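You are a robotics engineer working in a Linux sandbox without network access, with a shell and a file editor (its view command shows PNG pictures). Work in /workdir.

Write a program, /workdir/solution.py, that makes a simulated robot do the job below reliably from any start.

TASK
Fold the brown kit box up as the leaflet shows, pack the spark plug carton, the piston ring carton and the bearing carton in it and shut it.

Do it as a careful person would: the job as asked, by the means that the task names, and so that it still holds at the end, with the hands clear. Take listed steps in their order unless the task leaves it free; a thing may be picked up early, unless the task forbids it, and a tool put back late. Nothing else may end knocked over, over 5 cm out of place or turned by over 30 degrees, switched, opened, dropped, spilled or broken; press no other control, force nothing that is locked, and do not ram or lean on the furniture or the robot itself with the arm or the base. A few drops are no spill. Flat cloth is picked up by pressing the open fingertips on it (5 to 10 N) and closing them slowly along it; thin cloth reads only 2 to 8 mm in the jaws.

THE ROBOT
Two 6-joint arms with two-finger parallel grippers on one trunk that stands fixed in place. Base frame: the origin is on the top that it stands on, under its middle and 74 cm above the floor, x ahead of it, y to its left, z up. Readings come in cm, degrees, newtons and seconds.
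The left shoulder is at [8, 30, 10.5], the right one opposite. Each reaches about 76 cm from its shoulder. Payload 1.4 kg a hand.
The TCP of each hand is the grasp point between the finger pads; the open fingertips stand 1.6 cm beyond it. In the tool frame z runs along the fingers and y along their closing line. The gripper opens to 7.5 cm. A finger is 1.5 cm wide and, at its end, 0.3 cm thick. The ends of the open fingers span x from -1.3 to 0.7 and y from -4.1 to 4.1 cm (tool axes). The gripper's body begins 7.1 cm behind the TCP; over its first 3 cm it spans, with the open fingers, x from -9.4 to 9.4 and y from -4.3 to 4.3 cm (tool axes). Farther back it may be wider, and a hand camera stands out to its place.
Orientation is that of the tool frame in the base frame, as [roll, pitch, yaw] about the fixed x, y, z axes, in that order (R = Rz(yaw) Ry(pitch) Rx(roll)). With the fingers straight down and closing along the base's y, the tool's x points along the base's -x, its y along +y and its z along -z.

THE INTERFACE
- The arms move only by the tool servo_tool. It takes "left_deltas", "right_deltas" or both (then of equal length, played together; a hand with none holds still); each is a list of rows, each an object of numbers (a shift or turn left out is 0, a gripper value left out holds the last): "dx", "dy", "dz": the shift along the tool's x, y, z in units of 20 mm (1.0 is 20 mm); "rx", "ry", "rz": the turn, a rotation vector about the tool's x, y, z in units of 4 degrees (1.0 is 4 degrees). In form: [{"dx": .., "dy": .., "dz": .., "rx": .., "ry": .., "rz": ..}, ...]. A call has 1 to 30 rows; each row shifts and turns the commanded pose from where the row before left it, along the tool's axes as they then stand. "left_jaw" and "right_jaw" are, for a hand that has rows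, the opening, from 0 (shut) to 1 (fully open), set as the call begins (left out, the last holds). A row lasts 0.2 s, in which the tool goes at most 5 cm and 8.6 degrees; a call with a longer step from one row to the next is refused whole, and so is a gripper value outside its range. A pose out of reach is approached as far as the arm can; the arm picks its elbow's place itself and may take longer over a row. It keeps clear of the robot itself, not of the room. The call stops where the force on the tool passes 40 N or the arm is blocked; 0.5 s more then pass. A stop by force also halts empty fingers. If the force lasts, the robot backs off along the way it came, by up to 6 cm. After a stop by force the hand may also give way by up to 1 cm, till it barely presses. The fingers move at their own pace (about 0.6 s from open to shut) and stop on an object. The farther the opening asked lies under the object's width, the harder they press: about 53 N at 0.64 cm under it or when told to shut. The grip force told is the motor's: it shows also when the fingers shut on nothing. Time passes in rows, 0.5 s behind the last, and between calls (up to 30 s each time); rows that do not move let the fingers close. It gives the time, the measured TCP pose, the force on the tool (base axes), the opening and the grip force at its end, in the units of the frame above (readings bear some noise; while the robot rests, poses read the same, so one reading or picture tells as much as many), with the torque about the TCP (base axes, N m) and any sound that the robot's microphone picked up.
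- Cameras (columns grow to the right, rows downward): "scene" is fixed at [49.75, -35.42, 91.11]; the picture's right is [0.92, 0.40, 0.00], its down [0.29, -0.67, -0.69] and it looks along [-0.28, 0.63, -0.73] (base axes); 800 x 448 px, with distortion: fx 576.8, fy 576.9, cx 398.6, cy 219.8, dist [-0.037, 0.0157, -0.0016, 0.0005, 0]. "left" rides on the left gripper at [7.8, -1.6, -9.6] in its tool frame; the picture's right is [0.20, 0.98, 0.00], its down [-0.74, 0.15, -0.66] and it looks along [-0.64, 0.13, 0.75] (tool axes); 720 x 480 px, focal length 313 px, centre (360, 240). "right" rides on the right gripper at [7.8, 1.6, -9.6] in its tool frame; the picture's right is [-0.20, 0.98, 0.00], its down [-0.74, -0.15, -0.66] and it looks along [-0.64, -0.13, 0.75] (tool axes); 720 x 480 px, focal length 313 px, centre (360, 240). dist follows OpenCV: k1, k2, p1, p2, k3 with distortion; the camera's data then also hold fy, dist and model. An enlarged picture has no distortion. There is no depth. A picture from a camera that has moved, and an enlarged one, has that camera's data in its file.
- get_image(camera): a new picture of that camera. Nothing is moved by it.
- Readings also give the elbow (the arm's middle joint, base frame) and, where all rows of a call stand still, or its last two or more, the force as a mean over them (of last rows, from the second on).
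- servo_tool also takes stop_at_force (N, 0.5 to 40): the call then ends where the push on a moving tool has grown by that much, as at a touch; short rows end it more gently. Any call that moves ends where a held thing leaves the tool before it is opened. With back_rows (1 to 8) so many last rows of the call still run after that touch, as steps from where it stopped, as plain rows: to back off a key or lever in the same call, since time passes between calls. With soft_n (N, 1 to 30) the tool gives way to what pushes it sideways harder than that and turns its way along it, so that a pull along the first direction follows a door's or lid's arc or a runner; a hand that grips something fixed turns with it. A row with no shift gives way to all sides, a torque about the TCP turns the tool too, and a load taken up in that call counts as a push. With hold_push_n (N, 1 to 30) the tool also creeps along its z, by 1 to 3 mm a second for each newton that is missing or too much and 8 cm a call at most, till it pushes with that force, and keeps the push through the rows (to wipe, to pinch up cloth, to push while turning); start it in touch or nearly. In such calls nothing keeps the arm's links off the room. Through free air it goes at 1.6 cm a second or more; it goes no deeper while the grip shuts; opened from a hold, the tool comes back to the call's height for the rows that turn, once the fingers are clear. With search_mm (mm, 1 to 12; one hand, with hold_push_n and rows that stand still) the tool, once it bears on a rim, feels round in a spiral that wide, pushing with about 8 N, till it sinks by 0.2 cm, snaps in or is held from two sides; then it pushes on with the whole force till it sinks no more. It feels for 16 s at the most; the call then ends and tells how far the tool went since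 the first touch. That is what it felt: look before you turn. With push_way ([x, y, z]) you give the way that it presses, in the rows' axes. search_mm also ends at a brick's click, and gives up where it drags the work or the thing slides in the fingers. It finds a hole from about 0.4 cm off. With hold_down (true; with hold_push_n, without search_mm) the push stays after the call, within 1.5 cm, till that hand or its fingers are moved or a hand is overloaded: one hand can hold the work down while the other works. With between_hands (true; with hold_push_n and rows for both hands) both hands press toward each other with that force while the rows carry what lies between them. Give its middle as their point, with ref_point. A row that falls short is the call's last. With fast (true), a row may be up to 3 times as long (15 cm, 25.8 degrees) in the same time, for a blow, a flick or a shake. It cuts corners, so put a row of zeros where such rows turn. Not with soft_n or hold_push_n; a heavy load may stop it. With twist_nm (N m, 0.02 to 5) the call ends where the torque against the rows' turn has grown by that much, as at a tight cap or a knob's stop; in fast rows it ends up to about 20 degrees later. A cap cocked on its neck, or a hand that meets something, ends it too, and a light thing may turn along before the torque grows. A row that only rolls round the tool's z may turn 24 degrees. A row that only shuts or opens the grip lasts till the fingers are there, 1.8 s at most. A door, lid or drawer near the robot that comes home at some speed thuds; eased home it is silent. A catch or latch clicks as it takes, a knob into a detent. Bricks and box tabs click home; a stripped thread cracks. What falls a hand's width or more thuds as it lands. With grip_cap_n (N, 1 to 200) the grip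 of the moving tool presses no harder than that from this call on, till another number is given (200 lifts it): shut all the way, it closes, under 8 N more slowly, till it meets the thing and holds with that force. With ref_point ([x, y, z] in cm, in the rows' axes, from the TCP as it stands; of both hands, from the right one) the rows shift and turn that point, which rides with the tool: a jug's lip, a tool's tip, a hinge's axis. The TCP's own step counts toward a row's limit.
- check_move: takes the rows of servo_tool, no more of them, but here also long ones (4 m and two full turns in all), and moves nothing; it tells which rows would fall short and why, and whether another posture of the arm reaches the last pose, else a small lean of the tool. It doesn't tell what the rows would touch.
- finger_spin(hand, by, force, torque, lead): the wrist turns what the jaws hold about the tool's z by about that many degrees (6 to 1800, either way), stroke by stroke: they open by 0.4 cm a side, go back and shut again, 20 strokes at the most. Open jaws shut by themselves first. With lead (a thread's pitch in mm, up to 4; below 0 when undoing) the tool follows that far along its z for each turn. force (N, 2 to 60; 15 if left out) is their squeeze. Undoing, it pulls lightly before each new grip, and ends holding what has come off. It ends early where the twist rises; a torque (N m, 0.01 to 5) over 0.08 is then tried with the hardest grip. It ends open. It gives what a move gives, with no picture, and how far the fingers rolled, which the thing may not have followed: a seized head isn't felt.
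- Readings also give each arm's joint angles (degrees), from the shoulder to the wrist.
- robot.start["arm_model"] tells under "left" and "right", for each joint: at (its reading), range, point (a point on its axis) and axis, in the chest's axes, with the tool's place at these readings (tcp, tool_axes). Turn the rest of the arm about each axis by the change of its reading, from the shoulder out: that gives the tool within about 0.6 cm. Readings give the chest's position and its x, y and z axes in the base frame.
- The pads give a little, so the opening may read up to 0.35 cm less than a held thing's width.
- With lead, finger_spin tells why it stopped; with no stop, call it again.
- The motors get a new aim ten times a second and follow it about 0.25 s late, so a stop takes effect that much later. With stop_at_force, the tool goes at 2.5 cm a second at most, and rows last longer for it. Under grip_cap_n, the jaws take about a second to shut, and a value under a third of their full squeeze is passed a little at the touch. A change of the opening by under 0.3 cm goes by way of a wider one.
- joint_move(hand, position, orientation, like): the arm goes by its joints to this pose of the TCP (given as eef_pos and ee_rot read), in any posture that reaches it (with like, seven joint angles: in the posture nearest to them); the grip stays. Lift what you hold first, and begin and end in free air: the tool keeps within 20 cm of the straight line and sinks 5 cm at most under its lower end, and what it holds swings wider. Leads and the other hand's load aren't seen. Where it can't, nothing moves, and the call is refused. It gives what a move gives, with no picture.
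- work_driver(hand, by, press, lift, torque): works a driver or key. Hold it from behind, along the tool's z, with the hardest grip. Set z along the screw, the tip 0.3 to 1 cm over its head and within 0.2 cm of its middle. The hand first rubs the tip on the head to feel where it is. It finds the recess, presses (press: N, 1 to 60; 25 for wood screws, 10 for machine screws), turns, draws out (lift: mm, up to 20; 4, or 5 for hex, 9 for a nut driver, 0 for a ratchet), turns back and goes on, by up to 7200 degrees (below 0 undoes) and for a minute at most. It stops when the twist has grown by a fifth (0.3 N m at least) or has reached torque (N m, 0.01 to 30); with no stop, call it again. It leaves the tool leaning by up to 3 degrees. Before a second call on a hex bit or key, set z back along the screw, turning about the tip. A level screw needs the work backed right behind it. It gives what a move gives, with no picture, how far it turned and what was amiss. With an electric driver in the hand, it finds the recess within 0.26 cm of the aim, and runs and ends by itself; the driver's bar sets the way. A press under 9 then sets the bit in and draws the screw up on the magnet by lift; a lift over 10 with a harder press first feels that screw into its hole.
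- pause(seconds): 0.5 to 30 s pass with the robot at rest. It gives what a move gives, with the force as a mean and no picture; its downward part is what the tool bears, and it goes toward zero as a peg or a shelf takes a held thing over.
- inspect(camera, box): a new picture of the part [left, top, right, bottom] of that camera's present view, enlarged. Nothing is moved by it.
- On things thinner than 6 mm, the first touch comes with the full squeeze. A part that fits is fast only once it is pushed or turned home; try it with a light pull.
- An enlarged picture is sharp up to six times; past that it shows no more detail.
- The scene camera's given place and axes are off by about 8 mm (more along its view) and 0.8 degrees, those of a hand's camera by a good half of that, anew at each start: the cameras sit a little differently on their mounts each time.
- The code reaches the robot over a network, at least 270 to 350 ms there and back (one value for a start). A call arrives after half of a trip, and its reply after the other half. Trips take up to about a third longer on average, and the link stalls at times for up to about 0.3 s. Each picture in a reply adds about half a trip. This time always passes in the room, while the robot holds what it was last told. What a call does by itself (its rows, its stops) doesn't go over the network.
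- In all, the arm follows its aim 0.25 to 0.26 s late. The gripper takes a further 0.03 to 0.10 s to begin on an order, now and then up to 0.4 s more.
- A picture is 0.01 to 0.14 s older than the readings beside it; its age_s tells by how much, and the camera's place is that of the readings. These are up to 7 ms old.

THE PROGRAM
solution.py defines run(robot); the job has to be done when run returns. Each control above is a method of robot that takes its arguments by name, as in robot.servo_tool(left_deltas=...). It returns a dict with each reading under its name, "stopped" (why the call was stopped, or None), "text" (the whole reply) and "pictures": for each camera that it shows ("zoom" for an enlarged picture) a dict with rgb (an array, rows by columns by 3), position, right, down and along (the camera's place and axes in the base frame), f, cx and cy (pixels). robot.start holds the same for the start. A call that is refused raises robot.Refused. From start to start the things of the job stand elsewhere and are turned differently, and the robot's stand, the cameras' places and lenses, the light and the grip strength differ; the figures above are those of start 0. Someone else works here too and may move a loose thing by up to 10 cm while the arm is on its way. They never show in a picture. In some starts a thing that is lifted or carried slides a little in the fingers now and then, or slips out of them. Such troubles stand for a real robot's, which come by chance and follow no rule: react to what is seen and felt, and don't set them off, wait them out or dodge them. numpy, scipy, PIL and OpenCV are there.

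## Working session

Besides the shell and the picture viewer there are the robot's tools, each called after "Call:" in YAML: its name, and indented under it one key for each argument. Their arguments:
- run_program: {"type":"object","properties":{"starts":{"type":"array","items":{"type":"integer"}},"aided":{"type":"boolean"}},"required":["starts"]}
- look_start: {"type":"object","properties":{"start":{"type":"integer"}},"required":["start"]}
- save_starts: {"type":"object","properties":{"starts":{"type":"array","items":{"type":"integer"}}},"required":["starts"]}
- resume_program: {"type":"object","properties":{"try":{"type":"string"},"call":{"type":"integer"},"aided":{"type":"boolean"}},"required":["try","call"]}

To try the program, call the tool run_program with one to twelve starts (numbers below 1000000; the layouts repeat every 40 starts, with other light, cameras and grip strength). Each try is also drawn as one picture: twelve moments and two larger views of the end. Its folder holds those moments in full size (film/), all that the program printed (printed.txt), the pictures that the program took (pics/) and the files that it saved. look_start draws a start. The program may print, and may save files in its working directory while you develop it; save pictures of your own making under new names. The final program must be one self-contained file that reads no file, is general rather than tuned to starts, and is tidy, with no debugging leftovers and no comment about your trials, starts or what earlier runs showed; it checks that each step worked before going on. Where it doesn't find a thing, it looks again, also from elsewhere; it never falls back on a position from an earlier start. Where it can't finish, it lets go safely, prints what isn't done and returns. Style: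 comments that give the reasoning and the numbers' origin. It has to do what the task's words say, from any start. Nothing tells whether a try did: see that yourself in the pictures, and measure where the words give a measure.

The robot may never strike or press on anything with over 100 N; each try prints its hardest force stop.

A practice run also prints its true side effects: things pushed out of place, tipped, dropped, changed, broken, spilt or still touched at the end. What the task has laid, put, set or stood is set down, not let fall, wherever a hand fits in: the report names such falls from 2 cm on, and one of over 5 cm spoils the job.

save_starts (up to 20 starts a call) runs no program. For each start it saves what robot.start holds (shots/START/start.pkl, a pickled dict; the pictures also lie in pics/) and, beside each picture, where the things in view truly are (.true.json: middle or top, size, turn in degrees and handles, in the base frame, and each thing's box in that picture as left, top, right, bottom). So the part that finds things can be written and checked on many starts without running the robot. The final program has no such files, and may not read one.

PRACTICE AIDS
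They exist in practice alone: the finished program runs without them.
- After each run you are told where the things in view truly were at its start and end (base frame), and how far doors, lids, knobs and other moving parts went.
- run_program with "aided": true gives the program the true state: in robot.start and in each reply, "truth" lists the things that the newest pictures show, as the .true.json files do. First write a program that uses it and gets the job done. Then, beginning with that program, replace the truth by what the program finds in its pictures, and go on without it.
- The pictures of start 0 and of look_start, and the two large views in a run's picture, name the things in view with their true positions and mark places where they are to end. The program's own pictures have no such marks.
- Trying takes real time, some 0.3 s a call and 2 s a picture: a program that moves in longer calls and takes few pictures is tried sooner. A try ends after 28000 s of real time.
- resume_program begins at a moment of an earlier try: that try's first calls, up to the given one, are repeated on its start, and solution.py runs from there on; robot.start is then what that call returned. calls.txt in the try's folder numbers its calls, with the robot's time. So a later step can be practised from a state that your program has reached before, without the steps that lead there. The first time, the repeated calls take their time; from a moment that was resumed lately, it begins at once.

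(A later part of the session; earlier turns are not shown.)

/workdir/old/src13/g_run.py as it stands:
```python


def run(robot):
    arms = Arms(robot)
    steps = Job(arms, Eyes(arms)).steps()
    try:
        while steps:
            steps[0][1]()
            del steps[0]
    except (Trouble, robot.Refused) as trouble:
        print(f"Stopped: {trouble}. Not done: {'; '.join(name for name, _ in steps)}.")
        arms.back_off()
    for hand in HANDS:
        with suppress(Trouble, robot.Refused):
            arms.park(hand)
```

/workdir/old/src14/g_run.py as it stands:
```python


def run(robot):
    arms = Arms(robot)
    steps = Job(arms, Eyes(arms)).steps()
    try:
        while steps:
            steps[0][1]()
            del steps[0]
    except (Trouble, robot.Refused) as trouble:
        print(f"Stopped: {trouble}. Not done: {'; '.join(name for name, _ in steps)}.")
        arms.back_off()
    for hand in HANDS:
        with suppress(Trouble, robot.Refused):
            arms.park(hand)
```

```bash
cd /workdir; cat src/e_fold.py
```

```text
# ---------------------------------------------------------------- hand movements at the box

DOWN = np.diag([-1.0, 1, -1])
# An aim is a pose of the TCP and the force to push with there, at a point of the tool. A script is a list of steps: each
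# sets the opening and the grip, goes through its aims at step cm a row, rests for still rows, and settles if it is exact.
Aim = namedtuple("Aim", "pose force point")
Step = namedtuple("Step", "hand aims jaw grip step still exact", defaults=(None, None, 2.0, 0, False))


class Hold:
    """A hand in a frame: fingers down, closing along its x, the camera toward one end of its y (flip),
    tipped toward -y by tilt. A lean is toward +x."""

    def __init__(self, frame, flip, tilt=0):
        self.frame, self.flip, self.tilt = frame, flip, tilt

    def at(self, x, y, z, lean=0, finger=0, push=(0, 0, 0)):
        """Puts the point of the tips' line that lies finger cm from its middle at (x, y, z)."""
        axes = rot(Y, lean) @ rot(X, self.tilt) @ rot(Z, -90 * self.flip) @ DOWN
        # The tips are 1.2 cm wide, and a tipped hand leads with a corner.
        point = vec(-0.6 * self.flip * np.sign(self.tilt), finger * self.flip, TIP)
        return Aim(self.frame @ pose(axes, vec(x, y, z) - axes @ point), self.frame[:3, :3] @ push, point)

    def along(self, angle, radius, y=0, **rest):
        """The fingers along a panel that is folded by angle, their tips radius from its crease."""
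        return self.at(radius * cos(angle), y, radius * sin(angle), 90 - angle, **rest)


def postures(aims, frames, hand):
    """Joint aims (frames, aims, 6) for aims that are given in each of these frames."""
    poses, forces, points = map(np.array, zip(*aims))
    frames = np.array(frames)
    q = joints(frames[:, None] @ poses, hand)
    loaded = forces.any(1)
    if loaded.any():
        forces = np.einsum("fij,aj->fai", frames[:, :3, :3], forces[loaded])
        q[:, loaded] += give(q[:, loaded].reshape(-1, 6), hand, forces.reshape(-1, 3),
                             np.tile(points[loaded], (len(frames), 1))).reshape(len(frames), -1, 6)
    return q


def script_room(script, frames, card=np.zeros((0, 3))):
    """The least room that the arms have in a list of steps, for each frame it could be played in.
    A hand that pushes is checked both where it is and where it is aimed."""
    frames, room = np.array(frames), np.full(len(frames), 9.0)
    held = {hand: np.tile(joints(parked(hand), hand), (2, len(frames), 1)) for hand in HANDS}
    for hand, aims, *_ in script:
        aims = aims[:-1:3] + aims[-1:]
        for loaded in (0, 1):
            fit = room > 0
            if not aims or not fit.any():
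                continue
            q = postures([aim._replace(force=aim.force * loaded) for aim in aims], frames[fit], hand)
            held[hand][loaded, fit], q = q[:, -1], q.reshape(-1, 6)
            other = held[OTHER[hand]][loaded, fit].repeat(len(aims), 0)
            gaps = np.minimum(own_room(q, hand, loaded), arms_gap({hand: q, OTHER[hand]: other}))
            if loaded:
                # The robot takes itself for blocked when it trails its aim by 15 cm.
                places = frames[fit, None, :3] @ vec(*(aim.pose[:, 3:] for aim in aims))
                gaps = np.minimum(gaps, 15 - np.linalg.norm(link_frames(q, hand)[:, 6, :, 3] - places.reshape(-1, 3), axis=1))
            else:
                # Card gives way, and the balls are some 5 mm too large: a touch counts as just enough room.
                points = (card @ frames[fit, :3, :3].transpose(0, 2, 1) + frames[fit, None, :3, 3]).repeat(len(aims), 0)
                gaps = np.minimum(gaps, 1.8 + 1.5 * wrist_gap(q, hand, points))
            room[fit] = np.minimum(room[fit], gaps.reshape(fit.sum(), -1).min(1))
    return room


def moved(aim, by, force=None):
    return Aim(by @ aim.pose, by[:3, :3] @ aim.force if force is None else force, aim.point)


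def chain(*parts):
    """Where a run of panels ends in a crease's frame; each is given by its length and its angle to the bench."""
    return sum(length * vec(cos(angle), 0, sin(angle)) for length, angle in parts)


def pinch_up(box, hand, flip, tilt, y, name):
    """Lifts a flat panel to about 22 degrees. One fingertip pins the card 1.5 cm inside the crease, the other
    comes along the bench to the panel's cut edge and takes it up as the hand tips inward about the first.
    The hand presses hard only once the tips have slid, since a hard pressed tip that slides jolts the arm.
    They slide under a grip of three times their friction, and hold under one too light for the inner tip to slip."""
    hold, x, press = Hold(box.crease(name), flip, tilt), -1.5, 28
    width = WIDTHS[name] * cos(box.angles[name]) - x - 0.2

    def pressed(opening, force, outer_share):
        aim = hold.at(x, y, 0.05, 3, -opening / 2, -force * Z)
        return aim._replace(point=vec(0, (outer_share - 0.5) * opening * flip, TIP))

    return [Step(hand, [hold.at(x, y, 3.5, 3, -OPEN / 2)], jaw=OPEN),
            Step(hand, [hold.at(x, y, 0.2, 3, -OPEN / 2), pressed(OPEN, 17, 0.35)], step=1, still=1),
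            Step(hand, [pressed(width, 17, 0.35)], jaw=width - 0.35, grip=20, still=5),
            Step(hand, [pressed(width, press, 0.3)], step=1),
            Step(hand, [], jaw=0, grip=15, still=2),
            Step(hand, [hold.at(x, y, 0.05, -lean, -width / 2, -press * Z) for lean in range(0, 41, 8)], step=1),
            Step(hand, [hold.at(x, y, 0.2, -30, -OPEN / 2)], jaw=OPEN, still=1),
            Step(hand, [hold.at(x, y, 4, -15, -OPEN / 2)])]


def scoop(box, hand, flip, tilt, y, name):
    """Takes hold of a panel that is only just lifted. The outer finger goes deep under its edge,
    clear of the bench, and wedges it up as the jaws shut."""
    hold, opening, lean = Hold(CREASES[name], flip, tilt), 3.0, 36
    edge, _, high = apply(np.linalg.inv(CREASES[name]) @ box.panels[name] @ CREASES[name], WIDTHS[name] * X)
    depth = min(2.8, high / cos(lean))
    x, z = edge - depth * sin(lean) - 0.5, high - depth * cos(lean) - 0.1

    def at(x, z):
        return hold.at(x, y, max(z, 0.4), lean, opening / 2)

    return [Step(hand, [at(edge + 1.2, max(4, high + 1))], jaw=opening),
            Step(hand, [at(edge + 1.2, z)], step=1.5, exact=True),
            Step(hand, [at(x, z)], step=0.6),
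            Step(hand, [hold.at(x - 0.5, y, z + 0.5, lean)], jaw=0, grip=35, step=0.4, still=3)]


def grip_wall(box, hand, flip, tilt, y, name):
    """Takes a standing panel from above, the fingertips 2.3 cm from its crease."""
    hold, angle = Hold(box.crease(name), flip, tilt), box.angles[name]
    return [Step(hand, [hold.along(angle, WIDTHS[name] + 2.5, y)], jaw=3.5),
            Step(hand, [hold.along(angle + 3, 2.3, y)]),
            Step(hand, [], jaw=0, grip=45, still=3)]


def crease_over(box, hand, flip, tilt, y, name, top):
    """Folds a panel over to top and holds it there for 5 s, while the crease sets; it then springs back by a third
    and 17 degrees. Past upright the hand also bears down, or the crease would lift the box instead of bending."""
    hold, angle, width = Hold(box.crease(name), flip, tilt), box.angles[name], WIDTHS[name]
    taking, rest = (scoop if angle < 45 else grip_wall)(box, hand, flip, tilt, y, name), 0.68 * top - 17
    return taking + [
        Step(hand, [hold.along(a, 2.3, y, push=vec(1, 0, min(0, 80 - a) / 12))
                    for a in np.linspace(max(54, angle), top, 10)], still=24),
        Step(hand, [hold.along(a, 2.5, y) for a in np.linspace(top, rest + 20, 5)]),
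        Step(hand, [hold.along(rest + 8, 3, y)], jaw=4, still=1),
        Step(hand, [hold.along(rest + 2, width + 2.5, y)])]


def set_wall(box, hand, flip, tilt, y, name, angle):
    """Leads a panel that is creased already to a slightly different angle."""
    hold = Hold(box.crease(name), flip, tilt)
    return grip_wall(box, hand, flip, tilt, y, name) + [
        Step(hand, [hold.along(angle, 2.3, y, push=-3 * Z)], still=2),
        Step(hand, [hold.along(angle, 2.3, y)], jaw=3.5, still=1),
        Step(hand, [hold.along(angle, 8, y)])]


def pin(hand, y, flip, heading, lean, level=0):
    """Three steps: over a point of the box's middle line, down on it with 21 N, and up again. The hand leans
    toward a heading, away from the other. Its fingers widen to one side, so their tips stand to the other."""
    hold = Hold(planar(0, y, heading), flip)
    over, touch, press = (hold.at(0, 1.6 * flip, level + z, lean, push=-force * Z) for z, force in ((8, 0), (0.6, 0), (0.3, 21)))
    return [Step(hand, [over], jaw=0.5, step=3), Step(hand, [touch, press], step=1.5), Step(hand, [touch, over], step=3)]


def wipe_ear(box, hand, flip, lean, name, top):
    """While the other hand pins the box down, one fingertip sweeps an ear round its upright crease, 4.2 cm out on its
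    6 cm. The tip goes low, but rises with the ear, which swings upward as its side leans out."""
    s, e = np.sign(PANELS[name][1])
    side = box.angles[PANELS[name][0]]
    hold, radius, opening = Hold(np.eye(4), e, -42 * e), 4.2, 4.5

    def at(angle, z=0, force=0):
        x = HALF_WIDTH - radius * sin(angle) + (0.3 + 3 * cos(side)) * max(cos(angle), 0)
        z += np.interp(angle, (-5, 50, 110), (1.1, 1.9, 1.4)) + radius * cos(side) * max(sin(angle), 0)
        return hold.at(s * x, e * (HALF_DEPTH + radius * cos(angle)), z, s * np.interp(angle, (50, 100), (8, 0)),
                       s * opening / 2, force * vec(-s * cos(angle), -e * sin(angle), 0))

    start = min(box.angles[name], 60) - 24
    *down, up = pin(OTHER[hand], 14 if e < 0 else -9.5, flip, -90 * e, lean)
    return down + [
        Step(hand, [at(start, 6.5)], jaw=opening),
        Step(hand, [at(start)], exact=True),
        Step(hand, [at(a, force=1 + a / 80) for a in np.linspace(start + 20, top, 10)], step=1.5, still=16),
        Step(hand, [at(110), at(80), at(65), at(65, 6)]), up]


def lead_front(box, hand, flip, tilt):
    """Takes the inner wall and leads the front wall up by it, to 75 degrees; it then rests at about 45."""
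    hold = Hold(CREASES["front wall"], flip, tilt)
    *down, up = pin(OTHER[hand], 4, -flip, 90, 42)

    def at(wall, curl, force=0, along=2.9):
        place = chain((WALL, wall), (WIDTHS["wall top"], wall + curl / 4), (along, wall + curl))
        return hold.at(*place, 90 - wall - curl, push=force * vec(-1, 0, -0.3))

    return down + scoop(box, hand, flip, tilt, 0, "inner wall") + [
        Step(hand, [at(*angles, 5) for angles in np.linspace((5, 50), (75, 25), 7)], still=12),
        Step(hand, [at(56, 25, 3), at(40, 25)]),
        Step(hand, [], jaw=3.5, still=1),
        Step(hand, [at(42, 25, along=7.5)]), up]


def crease_top(box, hand, flip, tilt, y):
    """The wall top is too narrow to fold by itself, so the jaws clamp it together with the inner wall, their tips
    at its crease. They turn to 138 degrees, pressing the front wall down; the crease then rests at about 60."""
    hold, wall = Hold(CREASES["front wall"], flip, tilt), box.angles["front wall"]
    inner = sum(box.angles[name] for name in FRONT)
    start = max(wall + 8, inner - 17)

    def at(wall, angle, force=0, out=0):
        return hold.at(*chain((WALL + 0.05, wall), (out, inner)) + y * Y, 90 - angle, push=-force * Z)

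    return [Step(hand, [at(wall, inner, out=7.5)], jaw=3.5),
            Step(hand, [at(wall, start, out=1), at(wall - 2, start)], step=1.5, exact=True),
            Step(hand, [], jaw=0, grip=200, still=3),
            Step(hand, [at(*each) for each in np.linspace((wall - 4, start + 12, 2), (8, 138, 8.6), 7)], still=18),
            Step(hand, [at(20, 136, 4), at(34, 132, 2), at(28, 98)]),
            Step(hand, [], jaw=3, still=1),
            Step(hand, [hold.at(3, y, 9.5, -10)])]


def seat_tabs(hand, hold):
    """Tabs and slots match to about 1 mm. The hardest grip squeezes the tabs a little beyond the slots, and a grip of 9 N lets
    them back over them. It also lets the fingers slide down the walls, and their friction takes the inner wall along."""
    def at(z, weight):
        return hold.at(0.2, 0, z, finger=0.5, push=(-4.5, 0, -weight))

    return [Step(hand, [at(1.2, 0)], jaw=0, grip=200, step=1, still=5),
            Step(hand, [at(0.5, 24)], jaw=0, grip=9, step=0.6, still=3),
            Step(hand, [at(0.5, 2)], step=1),
            Step(hand, [hold.at(-0.3, 0, 1.2)], jaw=3, grip=40, still=2),
            Step(hand, [hold.at(-0.3, 0, 8.5)])]


def roll_front(box, hand, flip, tilt):
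    """The outer fingertip raises the front wall and keeps it against the ears, while the inner one comes down behind
    the inner wall and folds it in. Walls that stand so already, with their tabs on the floor, are just taken again."""
    hold, push = Hold(CREASES["front wall"], flip, tilt), 9
    *down, up = pin(OTHER[hand], 4.3, -flip, 90, 53)

    def at(lean, opening, radius=3.6, wall=90, push=push, weight=2):
        return hold.at(*chain((radius, wall), (0.2, wall - 90)), lean, opening / 2, chain((push, wall + 90), (weight, -90)))

    def before(x, z, lean=56):
        return hold.at(x, 0, z, lean, OPEN / 2)

    if box.angles["front wall"] > 80:
        steps = [Step(hand, [hold.at(-0.5, 0, 8.5)], jaw=3.4), Step(hand, [hold.at(-0.5, 0, 1.5)], step=1.5)]
    else:
        steps = [Step(hand, [before(9, 9, 20), before(11, 5)], jaw=OPEN),
                 Step(hand, [before(8, 1.5), before(5, 0.6), before(3.4, 0.6)]),
                 Step(hand, [at(56, OPEN, wall=wall, push=push * wall / 90) for wall in range(30, 91, 15)], step=1.5),
                 Step(hand, [at(38, 5)], jaw=5, grip=40, step=1),
                 Step(hand, [at(20, 3.4)], jaw=3.4, step=1),
                 Step(hand, [at(5, 3.4, 3.1, weight=3), at(0, 3.4, 1.2, weight=10)], step=1)]
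    return down + steps + seat_tabs(hand, hold) + [up]


LID = WIDTHS["lid"]
LAID, RAISED = dict(zip(BACK, (16, 0, 62))), dict(zip(BACK, (90, 58)))


def behind_lid(flip, tilt, wall, lid, along=9.5, off=0.3, force=2, inward=0):
    """Shut fingertips at the lid's outer face, along cm from its crease, when back wall and lid stand at these angles."""
    angle = wall + lid
    return Hold(CREASES["back wall"], flip, tilt).at(
        *chain((WALL, wall), (along, angle), (off, angle - 90)), np.clip(195 - angle, 42, 62),
        push=chain((force, angle + 90), (inward, 180)))


def before_flap(y, z, force=0):
    """Fingertips that point at the flap from the front, 45 degrees down."""
    return Hold(np.eye(4), -1, 45).at(0, y - 0.95, z - 0.74, push=force * Y)


def flap_edge(box):
    return apply(box.panels["lid flap"], (0, 29.5, 0))[1:]


def crease_back(box, hand, flip, tilt, pin_flip, lean, level):
    """Takes the flap and leads the back wall up by it, to 54 degrees, with a pull that spares the lid's own crease. The wrist
    cannot follow so far, so the flap opens a little and is folded again afterwards. The lid is left at 15 degrees:
    low enough to pack over, high enough for a finger to get under."""
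    hold, start = Hold(CREASES["back wall"], flip, tilt), [box.angles[name] for name in BACK]
    *down, up = pin(OTHER[hand], 3.6, pin_flip, -90, lean, level)

    def at(wall, lid, flap, pull=0, along=2.6):
        place = chain((WALL, wall), (LID, wall + lid), (along, wall + lid + flap))
        return hold.at(*place, 90 - wall - lid - flap, push=chain((pull, wall + 45)))

    return down + grip_wall(box, hand, flip, tilt, 0, "lid flap") + [
        Step(hand, [at(*each) for each in np.linspace((*start, 0), (54, 12, 45, 3), 7)], still=10),
        Step(hand, [at(35, 5, 70, 1), at(15, -3, 108)], still=10),
        Step(hand, [at(15, -3, 72)]),
        Step(hand, [], jaw=3.5, still=1),
        Step(hand, [at(15, 0, 62, along=7)]), up]


def raise_lid(box, hand, flip, tilt, front_tilt):
    """Shut fingertips push the lid over from behind, as near to the back wall as they can get, while the other hand
    presses on the front wall so that the box stays put. At the end that hand has let go, so a wing that misses
    the box cannot be crushed, and waits before the flap."""
    at, other, lid = partial(behind_lid, flip, tilt), OTHER[hand], box.angles["lid"]
    on_front = partial(Hold(pose(rot(Z, 90)), flip, front_tilt).at, lean=-60)
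    wall, bend = max(box.angles["back wall"], 11 - 0.7 * lid), np.clip(lid + 9, 25, 60)
    along, (y, z) = np.interp(wall + lid, (20, 60), (10.5, 5)), flap_edge(box.folded(RAISED))
    start = at(wall, lid, along, 2.4, 0)
    steps = [Step(hand, [moved(start, planar(0, 5, 0)), start], jaw=0),
             Step(hand, [at(*each) for each in np.linspace((wall, lid, along), (90, bend, min(along + 2, 9.5)), 5)]
                  + [at(91, max(bend, 42))])]
    if wall + lid < 125:
        steps = [Step(other, [on_front(-5.2, 0, 9)], jaw=0),
                 Step(other, [on_front(-5.2, 0, 6), on_front(-5.2, 0, 5.7, push=(2, 0, -14))], step=1.5, still=1),
                 *steps,
                 Step(other, [on_front(-5.2, 0, 6.2), on_front(-11, 0, 7.5)])]
    return steps + [Step(hand, [at(90, 60)], step=1, still=1), Step(other, [before_flap(y - 4, z - 1)], jaw=4)]


def lower_lid(hand, flip, tilt):
    """Lets a raised lid sink back on the fingertips, so that it does not spring."""
    at = partial(behind_lid, flip, tilt, force=0)
    return [Step(hand, [at(angle, 30) for angle in range(90, 14, -15)] + [at(5, 20), at(5, 20, 17)])]


def tuck_flap(box, hand):
    """Bends the flap in by its edge, till that hangs behind the inner wall (y = -6, 5.5 cm high)."""
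    y, z = flap_edge(box) - (0, 1)
    return [Step(hand, [before_flap(y - 4, z), before_flap(y - 1.2, z)], exact=True),
            Step(hand, [before_flap(y, z), before_flap(y / 2 - 2.4, z / 4 + 5.25, 2.5), before_flap(-4.6, 7, 4.5)], step=1)]


def press_lid(box, hand, flip, tilt):
    """Presses the lid 2 degrees past level and holds it there for 3 s, so that its crease sets."""
    at = partial(behind_lid, flip, tilt)
    return [Step(hand, [at(90, 75, off=3, force=0)], jaw=0),
            Step(hand, [at(90, 92, force=8, inward=1.5)], step=1, still=14),
            Step(hand, [at(90, 90, off=1, force=0), at(90, 90, off=8, force=0)])]


def close_lid(box, hand, flip, tilt):
    """The other hand bends the flap in and keeps it so till its edge is down behind the front wall."""
    return tuck_flap(box, OTHER[hand]) + [
        Step(hand, [behind_lid(flip, tilt, 87, 85, force=7, inward=2.5)], step=1),
        Step(OTHER[hand], [before_flap(-9, 7.5)])] + press_lid(box, hand, flip, tilt)[1:]


def shut_lid(box, hand, flip, tilt, front_tilt):
    return raise_lid(box, hand, flip, tilt, front_tilt) + close_lid(box.folded(RAISED), hand, flip, tilt)


def slide(gripping, frames):
    """Takes hold of a thing in three steps and slides it through these frames, against 1 to 2 N of friction."""
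    over, onto, grip = gripping
    hand, held = onto.hand, onto.aims[-1]
    ways = headings(np.array(frames)[:, :3] @ held.pose[:, 3])
    return [step._replace(aims=[moved(aim, frames[0]) for aim in step.aims]) for step in gripping] + [
        Step(hand, [moved(held, frame, 1.5 * way) for frame, way in zip(frames, ways)], step=2.5, still=1),
        Step(hand, [moved(held, frames[-1], 0 * Z)], jaw=3, still=1),
        Step(hand, [moved(over.aims[0], frames[-1])])]


def slide_box(box, hand, flip, tilt, name, frames):
    return slide(grip_wall(box, hand, flip, tilt, 0, name), frames)


def slide_tray(hand, flip, tilt, spot, frames):
    """The rim stands only 6 mm over the tray's floor, so the inner fingertip rests on that as the jaws shut."""
    hold = Hold(planar(*spot), flip, tilt)
    return slide([Step(hand, [hold.at(0, 0, 4)], jaw=3.2),
                  Step(hand, [hold.at(0, 0, 0.35, push=-4 * Z)], step=1.2),
                  Step(hand, [], jaw=0, grip=200, still=3)], frames)


def headings(points):
    """The way that a track runs at each of its points; it fades where the track stands still."""
    ways = np.gradient(points, axis=0)
    return ways / np.hypot(np.linalg.norm(ways, axis=1), 0.3)[:, None]


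def drag(hand, flip, tilt, spot, frames):
    """Slides the flat blank through these frames under the open fingertips. They hold on it with a friction of
    about 1, and it on the bench with about 0.5. They stand abreast, so that the pull lifts neither."""
    press, ways = 14, headings(frames[:, :3] @ vec(*spot, 0, 1))
    x, y, _ = np.einsum("fij,fi->j", frames[:, :3, :3], ways)
    hold = Hold(planar(*spot, atan2(y, x) + 90), flip, tilt)
    over, touch, down = (hold.at(0, 0, z, push=-force * Z) for z, force in ((4, 0), (CARD, 0), (CARD, press)))
    return [Step(hand, [moved(over, frames[0])], jaw=OPEN),
            Step(hand, [moved(aim, frames[0]) for aim in (touch, down)]),
            Step(hand, [moved(down, frame, press * (0.5 * way - Z)) for frame, way in zip(frames, ways)], step=1.5, still=2),
            Step(hand, [moved(aim, frames[-1]) for aim in (touch, over)])]


def shove(hand, flip, frames):
    """Pushes the shut box along by its front wall; two fingertips wide apart keep it from turning."""
    hold = Hold(np.eye(4), flip, 35 - 10 * flip)
    aims = [hold.at(0, -11, 8), hold.at(0, -11, 2), hold.at(0, -8.1, 2)]
    return [Step(hand, [moved(aim, frames[0]) for aim in aims], jaw=OPEN),
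            Step(hand, [moved(aims[2], frame) for frame in frames] + [moved(aim, frames[-1]) for aim in aims[::-1]], step=1.5)]


def take(hand, hold, opening):
    """The fingertips go to 3 mm over the tray's floor."""
    return [Step(hand, [hold.at(0, 0, 6.5)], jaw=OPEN, exact=True),
            Step(hand, [hold.at(0, 0, 3.2)], jaw=opening, exact=True),
            Step(hand, [hold.at(0, 0, 0.7)], step=1.2, exact=True),
            Step(hand, [], jaw=0, grip=25, still=5),
            Step(hand, [hold.at(0, 0, 7.5)], step=1.5)]


def lay(hand, hold, opening):
    """The carton is eased down till the soft arm leans on it a little; only then do the jaws open."""
    return [Step(hand, [hold.at(0, 0, 7.5), hold.at(0, 0, 3.4)], exact=True),
            Step(hand, [hold.at(0, 0, 0.35)], step=0.8, still=1),
            Step(hand, [], jaw=opening, still=2),
            Step(hand, [hold.at(0, 0, 7.5)], step=1.5)]
```

```bash
cd /workdir; sed -n 1,270p src/f_job.py
```

```text
# ---------------------------------------------------------------- the job

FLIPS = (1, -1)
ORIGIN = (0, 0, 0)
# A script, the ways to put the hands to the box for it, and the angles that it should leave.
Task = namedtuple("Task", "script ways outcome")
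AMPLE = 3.5  # room that still suffices when the box comes to lie 2 cm or 5 degrees off
# The pole and the arms' feet; only flat card passes under them.
POSTS = vec((0, 0), *choices([5], (-36, -30, -24, 24, 30, 36)))
# Where each carton goes on the box's floor, and the heading along which the jaws close there. All keep
# 1 cm or more from one another and from where the lid's wings and flap come down.
BERTHS = {"spark plug carton": (0, 3.6, 90), "piston ring carton": (-3.4, -1.4, 0), "bearing carton": (3.5, -1.1, 0)}


def frames_of(places):
    x, y, yaw = np.reshape(places, (-1, 3)).T
    return np.array([[cos(yaw), -sin(yaw), 0 * x, x], [sin(yaw), cos(yaw), 0 * x, y],
                     [0 * x, 0 * x, 1 + 0 * x, 0 * x], [0 * x, 0 * x, 0 * x, 1 + 0 * x]]).transpose(2, 0, 1)


def is_near(place, goal, distance, turn):
    return np.hypot(*(goal - place)[:2]) < distance and abs(wrap(goal[2] - place[2])) < turn


def holds(tilts, spots):
    """The ways to put a hand to a thing, the plainest first."""
    return [(hand, flip, tilt, spot) for tilt, spot, hand, flip in choices(tilts, spots, HANDS, FLIPS)]


def facing(tilts, *more):
    """The ways for a hand to work on the end of the box that faces its arm, the camera and the fingers pointing outward."""
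    return [(hand, SIDE[hand], -tilt * SIDE[hand], *rest) for tilt, *rest, hand in choices(tilts, *more, HANDS)]


def roomiest(script, ways, frame=np.eye(4), *card):
    """The first way to play a script that has ample room, else the one with the most; and that room."""
    best = (ways[0], -np.inf)
    for way in ways:
        if (room := script_room(script(*way), [frame], *card)[0]) > best[1]:
            best = (way, room)
        if room > 2.5:
            break
    return best


def slide_way(thing, goal, turn, low, high):
    """Places that lead a thing to goal, drawn in where it would reach beyond the least or the greatest x and y."""
    shift = (goal - thing.place)[:2]
    way = thing.place + np.linspace(0, 1, 3 + int(np.hypot(*shift) / 4 + abs(turn) / 10))[:, None] * (*shift, turn)
    reach = frames_of(way)[:, :2, :3] @ np.vstack(thing.at(ORIGIN).pieces()).T
    way[1:-1, :2] = np.clip(way[:, :2], low - reach.min(2), high - reach.max(2))[1:-1]
    return way


def tray_way(tray, goal):
    return slide_way(tray, goal, wrap(goal[2] - tray.place[2]), (12, -99), (FAR_LIMIT, 99))


def drag_ways(box, places):
    """A pressed panel resists being turned, the less the farther it slides meanwhile. So the best spots
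    for the fingertips are those with the longest way; they must also be clear of edges that stand up."""
    spots = vec(*choices((-8.5, 8.5), (-7, 0, 7)), *choices((-7, 7), [20]), *choices([0], (-12, 0, 10, 17, 24)))
    spots = spots[np.linalg.norm(spots[:, None] - box.standing()[:, :2], axis=2).min(1, initial=99) > 9.5]
    tracks = frames_of(places)[:, :2] @ np.insert(spots, [2, 2], (0, 1), 1).T
    lengths = np.linalg.norm(np.diff(tracks[:8], axis=0), axis=1).sum(0)
    order = [index for index in np.argsort(-lengths) if lengths[index] > 0.4 * lengths.max()]
    return [way for spot in spots[order] for way in holds((0, 15, -15), [tuple(spot)])]


def attempts(count, complaint):
    """Counts the tries at a step, and gives up with the complaint if the loop is not left before they run out."""
    yield from range(count)
    raise Trouble(complaint)


def edge_spots(name):
    """Where along its crease a panel has a straight edge for the fingers, clear of the inner wall's tabs."""
    reach = 0.5 if "wing" in name else 1.8 if name == "inner wall" else 3
    return 0, -reach, reach


def pinching(name):
    return Task(partial(pinch_up, name=name), holds((0, -10, 10), edge_spots(name)), {name: 24})


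def creasing(name, top, rest):
    """A side that is folded far over bends its ears back against the bench."""
    ears = {ear: -18 for ear in FOLDS if PANELS[ear][0] == name and top > 135}
    ways = holds((0, -12, 12, -20, 20) + (-27, 27) * (name in WINGS and top > 135), edge_spots(name))
    return Task(partial(crease_over, name=name, top=top), ways, {name: rest, **ears})


class Job:
    """The steps of the job. It keeps what was last seen of each thing, and counts how often each way to do a task failed."""

    def __init__(self, arms, eyes):
        self.arms, self.eyes = arms, eyes
        self.box = self.tray = self.tray_home = self.cartons = self.tray_hand = None
        self.wary, self.failures = True, Counter()

    # ------------------------------------------------------------ looking and acting

    def look(self, *outcomes, places=()):
        """Finds the box after a step that should have left it with one of these sets of angles, or at one of these places."""
        guesses = [*map(self.box.folded, outcomes), *map(self.box.at, places), self.box]
        self.keep_above(guesses)
        self.box = self.eyes.find_box(guesses, outcomes[0] if outcomes else ())
        self.keep_above([self.box])

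    def keep_above(self, boxes):
        self.arms.safe_height = max(9, *(box.edge_points()[:, 2].max() + 2.5 for box in boxes))

    def fix_angles(self, angles):
        """From now on these creases are held by the box itself, so their angles need not be seen."""
        self.eyes.locked.update(angles)
        self.box = self.box.folded(angles)

    def check_unmoved(self, hand):
        """Someone may have moved the box while the hand was on its way. After an alarm it is looked for
        with care, so the next check is left out."""
        self.wary = not self.wary or self.eyes.glance(hand, self.box) is not None
        if not self.wary:
            raise Trouble("the box is no longer where it was")

    def play(self, steps, frame=np.eye(4), away=HANDS, check=False):
        """Plays steps in a frame; the hands that are away travel there first. Tells whether all went through."""
        arms, away, leader = self.arms, set(away), steps[0].hand
        aims = [postures(step.aims, [frame], step.hand)[0] if step.aims else [] for step in steps]
        try:
            if away:
                own = np.vstack([q for step, q in zip(steps, aims) if step.hand == leader and step.aims])
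                gap = arms_gap({leader: own, OTHER[leader]: arms.posture(OTHER[leader])}).min()
                if gap < 5 or arms.route(leader, tool_pose(own[0], leader))[1] < 1:
                    arms.park(OTHER[leader])
            for step, q in zip(steps, aims):
                hand = step.hand
                way = [tool_pose(each, hand) for each in q]
                if hand in away:
                    away.remove(hand)
                    arms.travel(hand, way[0], step.jaw)
                    if check and hand == leader:
                        self.check_unmoved(hand)
                arms.move(hand, way, step.jaw, step.grip, step.step, still=step.still)
                if step.exact:
                    arms.settle(hand)
        except Trouble as trouble:
            print("Backing off:", trouble)
            arms.back_off()
            return False
        return True

    def untried(self, ways, purpose):
        """The ways that have failed least at this."""
        least = min(self.failures[way, purpose] for way in ways)
        return [way for way in ways if self.failures[way, purpose] == least]

    def work(self, task, *other_outcomes):
        """Does a task in the best of its ways, and looks at what came of it."""
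        purpose = tuple(task.outcome.items())
        way = self.make_room(task._replace(ways=self.untried(task.ways, purpose)))
        played = self.play(task.script(self.box.at(ORIGIN), *way), self.box.frame, check=True)
        self.look(task.outcome, *other_outcomes)
        short = any(self.box.angles[name] < 0.75 * angle for name, angle in task.outcome.items() if angle > 20)
        self.failures[way, purpose] += self.wary and (short or not played)

    def slide(self, script, ways, places, check=True):
        """Slides a thing through as many of these places as one hold lasts. Gives where it may have got to."""
        ways = self.untried(ways, "slide")
        for count in np.unique(np.geomspace(2, len(places), 8).round().astype(int))[::-1]:
            sliding = partial(script, frames=frames_of(places[:count]))
            way, room = roomiest(sliding, ways)
            if room > 1.5:
                break
        if self.play(sliding(*way), check=check):
            return places[[count - 1]]
        self.failures[way, "slide"] += 1
        return places[[count // 2, count - 1]]

    # ------------------------------------------------------------ making room

    def clear_at(self, box, places, margin, slack=0):
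        """Whether the box would lie clear of the robot and the leaflet at each place, and by margin of the tray."""
        outline = box.at(ORIGIN).edge_points()[::6]
        points = np.einsum("fij,nj->fni", frames_of(places)[:, :3], np.insert(outline, 3, 1, 1))
        at_post = (np.linalg.norm(points[:, :, None, :2] - POSTS, axis=3).min(2) < 7 - min(slack, 2)) & (outline[:, 2] > 0.7)
        return ~((self.tray.distance(points) < margin) | at_post | (points[..., 0] > FAR_LIMIT + min(slack, 1))).any(1)

    def box_way(self, goal, turn):
        """Places that lead the box to goal, 2.5 cm clear of the tray."""
        side = SIDE[self.tray_hand]
        near, far = sorted((side * (min(side * self.tray.pieces()[0][:, 1]) - 2.5), -99 * side))
        return slide_way(self.box, goal, turn, (-8, near), (FAR_LIMIT - 0.1, far))

    def way_to(self, goal):
        """The better of the two ways round to goal, after the count of its places that are not clear."""
        turn = wrap(goal[2] - self.box.place[2])
        turns = [turn] + [turn - np.copysign(360, turn)] * int(abs(turn) > 120)
        ways = [self.box_way(goal, turn) for turn in turns]
        return min(((np.sum(~self.clear_at(self.box, way, 1)[2:]), way) for way in ways), key=first)

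    def move_box(self, goal):
        """Slides the box by a side that stands, or else under the fingertips, for as long as it comes nearer."""
        for attempt in range(8):
            before, box, places = self.box.place, self.box.at(ORIGIN), self.way_to(goal)[1]
            if walls := [name for name in SIDES if box.angles[name] > 50]:
                ends = self.slide(partial(slide_box, box), holds((0, 20, -20), walls), places)
            else:
                ends = self.slide(drag, drag_ways(box, places), places)
            self.look(places=ends)
            if is_near(self.box.place, goal, 3, 7) or len(ends) == 1 and is_near(self.box.place, before, 0.7, 2):
                return

    def move_tray(self, goal):
        """Slides the tray by its rim, taken where the fingers are clear of the cartons. Those ride along."""
        for attempt in range(6):
            if is_near(self.tray.place, goal, 2, 8):
                return
            tray = self.tray
            cartons = np.vstack([carton.pieces(7)[0] for carton in self.cartons.values()])
            ways = holds((0, 12, -12), choices((6.3, -6.3), (0, -7, 7), [0]) + choices([0], (12.3, -12.3), [90]))
            rooms = [finger_room(slide_tray(*way, [tray.frame] * 2)[1].aims[0].pose, 3.2, cartons) for way in ways]
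            ways = [way for way, room in zip(ways, rooms) if room >= min(0.6, np.median(rooms))]
            end = self.slide(slide_tray, ways, tray_way(tray, goal), check=False)[0]
            self.tray = self.eyes.find_block(tray.at(end))
            for name, carton in self.cartons.items():
                if tray.distance(carton.frame[:3, 3]) < 0:
                    self.cartons[name] = carton.at(place_of(self.tray.frame @ np.linalg.inv(tray.frame) @ carton.frame))
        if not is_near(self.tray.place, goal, 4, 20):
            raise Trouble("the tray does not go where it should")

    def rooms_at(self, box, task, places):
        """The room that the best way to do a task has, with the box at each of these places."""
        rooms = np.zeros(len(places))
        for way in task.ways:
            short = rooms < AMPLE
            room = script_room(task.script(box, *way), frames_of(places[short]), box.standing(task.outcome))
            rooms[short] = np.maximum(rooms[short], room)
        return rooms

    def station(self, tasks, around):
        """The place for the box that gives the arms most room for one task after another, and lies nearest."""
        boxes = list(itertools.accumulate((task.outcome for task in tasks), Box.folded, initial=self.box.at(ORIGIN)))
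        places = vec(*choices(range(16, 35, 2), range(-24, 25, 2), range(-180, 180, 8)))
        costs = np.hypot(*(places - around).T[:2]) / 40 + abs(wrap(places[:, 2] - around[2])) / 120
        best = (-np.inf, self.box.place)
        for near in np.array_split(np.argsort(costs), 20):
            if best[0] > AMPLE - costs[near[0]]:
                break
            near = near[np.all([self.clear_at(box, places[near], 4.5) for box in boxes], 0)]
            worth = AMPLE - costs[near]
            for box, task in zip(boxes, tasks):
                near, worth = near[worth > best[0]], worth[worth > best[0]]
                worth = np.minimum(worth, self.rooms_at(box, task, places[near]) - costs[near])
            for index in np.argsort(-worth)[:4]:
                best = max(best, (worth[index] - self.way_to(places[near[index]])[0] / 2, places[near[index]]), key=first)
        return best[1]

    def make_room(self, task):
        """The best way to do a task, after moving the box to where the arms have room for it."""
        for attempt in range(6):
            box = self.box.at(ORIGIN)
            way, room = roomiest(partial(task.script, box), task.ways, self.box.frame, box.standing(task.outcome))
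            if room > 1.5 / (1 + attempt) and self.clear_at(box, [self.box.place], 3.5 / (1 + attempt), attempt)[0]:
                return way
            if not is_near(self.box.place, goal := self.station([task], self.box.place), 1.2, 2.5):
                self.move_box(goal)
        raise Trouble("there is no room for the arms")
```

```bash
cd /workdir; sed -n 271,500p src/f_job.py; cat src/g_run.py
```

```text
    # ------------------------------------------------------------ the steps

    def clear_bench(self):
        """The hands can work together only in the middle, so the tray is slid aside for the while,
        crosswise before one arm. That arm gets the box's front, which is the shorter end."""
        self.box, self.tray, self.cartons = self.eyes.find_all()
        self.tray_hand = "left" if self.tray.place[1] > self.box.place[1] else "right"
        side, yaw = SIDE[self.tray_hand], self.tray.place[2]
        if min(self.tray.pieces()[0][:, 1] * side) < 23:
            self.tray_home = self.tray.place
            self.move_tray(vec(29.5, 31 * side, yaw + wrap(90 - yaw, 180)))
            self.look()
        first_side = self.far_first(SIDES)[0]
        self.move_box(self.station([pinching(first_side), creasing(first_side, 112, 62)], vec(22, 0, self.box.place[2])))
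        self.box = self.eyes.find_box([self.box], count=8)

    def lift_edge(self, name):
        """At 19 degrees a panel's edge is 1.5 cm up and a finger passes under it with ease; at 13 it just does."""
        for attempt in attempts(12, f"the {name} does not come off the bench"):
            if self.box.angles[name] + (name == "inner wall") * self.box.angles["wall top"] > np.clip(21 - 2 * attempt, 13, 19):
                return
            self.work(pinching(name))

    def fold_panel(self, name, top, rest):
        """One hold cannot turn from under a flat panel to far beyond upright, so a first fold goes to 112 degrees only."""
        for attempt in attempts(6, f"the {name} does not stay up"):
            self.lift_edge(name)
            if self.box.angles[name] < 45:
                self.work(creasing(name, 112, 62))
            if self.box.angles[name] >= 45 and top > 112:
                self.work(creasing(name, top, rest))
            if self.box.angles[name] > rest - 5 - 2 * attempt:
                return

    def far_first(self, names):
        """The arms have most room at the side of the box that is turned away from them."""
        return sorted(names, key=lambda name: -self.box.crease(name)[0, 3])

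    def set_side(self, name, least, most):
        """A crease rests anywhere within some 10 degrees, and springs back by 3 from where it is led."""
        now = self.box.angles[name]
        if not least <= now <= most:
            angle = most + 1 if now < least else most - 5
            self.work(Task(partial(set_wall, name=name, angle=angle), holds((0, 20, -20, 35, -35), [0]), {name: most - 2}))

    def raise_sides(self):
        for side in self.far_first(SIDES):
            self.fold_panel(side, 155, 89)
            # The inner wall's edge can be pinched up only while there is little in the hand's way.
            self.lift_edge("inner wall")

    def fold_ear(self, name, top):
        """The side leans out a little meanwhile, so that the ear swings in clear of the floor.
        One that springs back too far is bent farther the next time."""
        side, ways = PANELS[name][0], choices(HANDS, FLIPS, (20, 35, 50))
        for attempt in attempts(5, f"the {name} does not stay in"):
            self.set_side(side, 76, 86)
            self.work(Task(partial(wipe_ear, name=name, top=top), ways, {side: 82, name: 92}))
            if self.box.angles[name] > 87 - 3 * attempt:
                return
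            top += 3 * (self.box.angles[name] > 70)

    def fold_ears(self):
        for (end, top), side in choices((("back", 146), ("front", 144)), HANDS):
            self.fold_ear(f"{side} {end} ear", top)

    def lock_front(self):
        """Creases the front wall, then its top, and rolls both over the ears; what is seen decides which comes next.
        The sides must stand square by then, or the ears stick up under the wall top. A click tells that the tabs are in."""
        ways = facing((10, 0, 20))
        led, creased, sprung, locked = (dict(zip(FRONT, angles))
                                        for angles in ((45, 5, 18), (25, 62, 12), (52, 63, 30), (89.5, 84, 95)))
        for attempt in attempts(9, "the inner wall's tabs do not click into their slots"):
            self.arms.heard = ""
            wall, top, inner = (self.box.angles[name] for name in FRONT)
            if wall > 80 or top + inner > 55:
                for name in self.far_first(SIDES) if wall <= 80 else ():
                    self.set_side(name, 88, 93)
                self.work(Task(roll_front, ways, locked), sprung)
            elif wall > 30:
                self.work(Task(crease_top, holds((0, 10, -10, 20, -20), (0, -2, 2)), creased))
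            else:
                self.lift_edge("inner wall")
                self.work(Task(lead_front, ways, led))
            if "click" in self.arms.heard and self.box.angles["front wall"] > 80:
                self.fix_angles({**locked, **dict.fromkeys((*SIDES, "left front ear", "right front ear"), 90.3)})
                return

    def plan_transfer(self, name):
        """A hand, its holds at the carton and at the berth, and the carton's width between the jaws."""
        carton, berth = self.cartons[name], self.box.frame @ planar(*BERTHS[name])
        edges = self.box.edge_points()
        around = np.vstack([edges[edges[:, 2] > 1]] + [self.cartons[other].pieces(7)[0] for other in BERTHS if other != name])
        plans = []
        for hand, flip, tilt, axis, turn in choices(HANDS, FLIPS, (0, 15, -15, 30, -30), (0, 1), (0, 180)):
            width = carton.size[axis]
            ends = [Hold(carton.frame @ planar(0, 0, 90 * axis), flip, tilt), Hold(berth @ planar(0, 0, turn), flip, tilt)]
            if width < OPEN - 1.5:
                room = script_room(take(hand, ends[0], OPEN) + lay(hand, ends[1], OPEN), [np.eye(4)])[0]
                fingers = [min(1, finger_room(hold.at(0, 0, 0.5).pose, width + wider, around))
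                           for hold, wider in zip(ends, (2, 1))]
                plans.append((min(room, 1.5) + min(room, 4) / 8 + sum(fingers) - abs(tilt) / 100, hand, *ends, width))
        return max(plans, key=first)[1:]

    def transfer(self, name):
        """Takes a carton to its berth. Tells whether it was still in the jaws when they laid it down."""
        arms, carton = self.arms, self.cartons[name]
        hand, source, berth, width = self.plan_transfer(name)
        # From just above it the camera sees the carton best, and whether it is still there.
        found = self.play(take(hand, source, OPEN)[:1]) and spot([self.eyes.picture(hand)], carton, 3, 0.3)
        if not found:
            return False
        source.frame = found.frame @ np.linalg.inv(carton.frame) @ source.frame
        if not self.play(take(hand, source, width + 2.2)[1:], away=()) or arms.opening(hand) < 1.2:
            return False
        opening = arms.opening(hand) + 1.1
        self.play([Step(hand, [berth.at(0, 0, arms.safe_height)])])
        self.wary = not self.wary or self.eyes.glance(hand, self.box) is not None
        if arms.opening(hand) < 1.2:
            return False
        if not self.wary:
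            self.play(lay(hand, source, opening))
            return False
        self.cartons[name] = found.at(place_of(berth.frame @ np.linalg.inv(source.frame) @ found.frame))
        steps = lay(hand, berth, opening)
        held = self.play(steps[:2], away=()) and arms.opening(hand) > 1.2
        return self.play(steps[2:], away=()) and held

    def is_packed(self, carton):
        """The wings come down 8.4 cm from the middle, the flap 5.6 cm before it, and the back ears stand 6.4 behind."""
        x, y, _ = apply(np.linalg.inv(self.box.frame), carton.pieces()[0]).T
        return max(abs(x)) < 7.8 and min(y) > -5.1 and max(y) < 5.8

    def pack(self, name):
        """Goes on till the carton has been laid down and is then seen where it should lie."""
        laid = False
        for attempt in range(9):
            self.cartons[name] = self.eyes.find_block(self.cartons[name])
            if laid and self.is_packed(self.cartons[name]):
                return
            self.look()
            laid = self.transfer(name)
        if not self.is_packed(self.eyes.find_block(self.cartons[name])):
            raise Trouble("it does not come to lie in the box")

    def fold_lid_edges(self):
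        """The wings must rest at over 90 degrees to pass inside the sides. The flap is folded less, since it is its
        spring against the front wall that keeps the lid shut; it is lifted first, while no wing is in the way."""
        self.lift_edge("lid flap")
        for name in self.far_first(WINGS):
            self.fold_panel(name, 158, 93)
        self.fold_panel("lid flap", 112, 52)
        self.check_wings()
        self.lift_back()

    def lift_back(self, level=0):
        """Level is the height of what lies on the box's floor where the other hand holds it down."""
        for attempt in attempts(5, "the back wall does not come off the bench"):
            if self.box.crease("lid flap")[2, 3] > 3.2 - attempt / 4:
                return
            self.work(Task(partial(crease_back, level=level), facing((35, 20), FLIPS, (25, 15)), LAID))

    def check_wings(self):
        """Looks at each wing afresh, and folds it again if it stands out too far to enter the box."""
        for name in WINGS:
            self.look({name: self.box.angles[name]})
            if self.box.angles[name] < 80:
                self.fold_panel(name, 158, 93)
            if self.box.angles[name] < 90:
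                self.work(Task(partial(set_wall, name=name, angle=115), holds((0, 20, -20, 35, -35), [0]), {name: 92}))

    def swing_lid(self):
        """Raises the lid and, if it is then seen where it should be, closes it. A wing that
        lands on a side stops the lid at 41 degrees, and the box slides 3 cm instead."""
        way = self.make_room(Task(shut_lid, self.untried(facing((20, 35), (0, 20, -20)), "shut"), RAISED))
        self.failures[way, "shut"] += 1
        if self.play(raise_lid(self.box.at(ORIGIN), *way), self.box.frame, check=True):
            raised = self.box.folded(RAISED)
            blocked = raised.folded({"lid": 41}).at(place_of(raised.frame @ planar(0, -3, 0)))
            self.box = self.eyes.glance(OTHER[way[0]], raised, blocked, self.box, names=["lid"]) or raised
            if self.box.angles["back wall"] > 70:
                free = self.box.angles["lid"] > 50
                self.play(close_lid(self.box.at(ORIGIN), *way[:3]) if free else lower_lid(*way[:3]), self.box.frame, away=())

    def shut(self):
        """Back wall and lid add up to 180 degrees when the lid lies level; it must do so with the hands off it."""
        shut, *sprung = (dict(zip(BACK, angles))
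                         for angles in ((88, 95, 85), (85, 64, 70), (45, 20, 65), (45, 42, 45), (5, 20, 60)))
        self.look({name: self.box.angles[name] for name in BACK})
        for attempt in attempts(6, "the lid does not stay shut"):
            if self.box.angles["back wall"] + self.box.angles["lid"] > 162:  # the flap's edge is inside
                self.work(Task(press_lid, choices(HANDS, FLIPS, (0, 20, -20)), shut))
            else:
                if attempt > 1:
                    self.check_wings()
                self.lift_back(level=CARTONS["spark plug carton"].size[2])
                self.swing_lid()
                self.look(shut, *sprung)
            if self.box.angles["back wall"] + self.box.angles["lid"] > 176:
                self.fix_angles({**shut, **dict.fromkeys(WINGS, 92)})
                return

    def return_tray(self):
        """Pushes the shut box out of the tray's way, if need be, and slides the tray back to where it stood."""
        if self.tray_home is None:
            return
        self.tray = self.eyes.find_block(self.tray)
        way = [self.tray.at(place) for place in tray_way(self.tray, self.tray_home)]
        for attempt in range(4):
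            places = self.box.place - np.arange(0, 50, 2)[:, None] * Y * SIDE[self.tray_hand]
            gaps = vec(*(min(tray.distance(self.box.at(place).edge_points()).min() for tray in way) for place in places))
            if gaps[0] > 3:
                break
            self.look(places=self.slide(shove, choices(HANDS, FLIPS), places[:np.argmax(gaps > 5) + 1]))
        self.move_tray(self.tray_home)

    def steps(self):
        return [("find the things and make room", self.clear_bench),
                ("raise the sides", self.raise_sides),
                ("fold the ears in", self.fold_ears),
                ("roll the front wall over and lock it", self.lock_front),
                ("fold the lid's wings and flap", self.fold_lid_edges),
                *((f"pack the {name}", partial(self.pack, name)) for name in BERTHS),
                ("shut the lid", self.shut),
                ("put the tray back", self.return_tray)]


def run(robot):
    """Does the steps in turn. If one cannot be done, it lets go and tells what is left."""
    arms = Arms(robot)
    steps = Job(arms, Eyes(arms)).steps()
    try:
        while steps:
            steps[0][1]()
            del steps[0]
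    except (Trouble, robot.Refused) as trouble:
        print(f"Stopped: {trouble}. Not done: {'; '.join(name for name, _ in steps)}.")
        arms.back_off()
    for hand in HANDS:
        with suppress(Trouble, robot.Refused):
            arms.park(hand)
```

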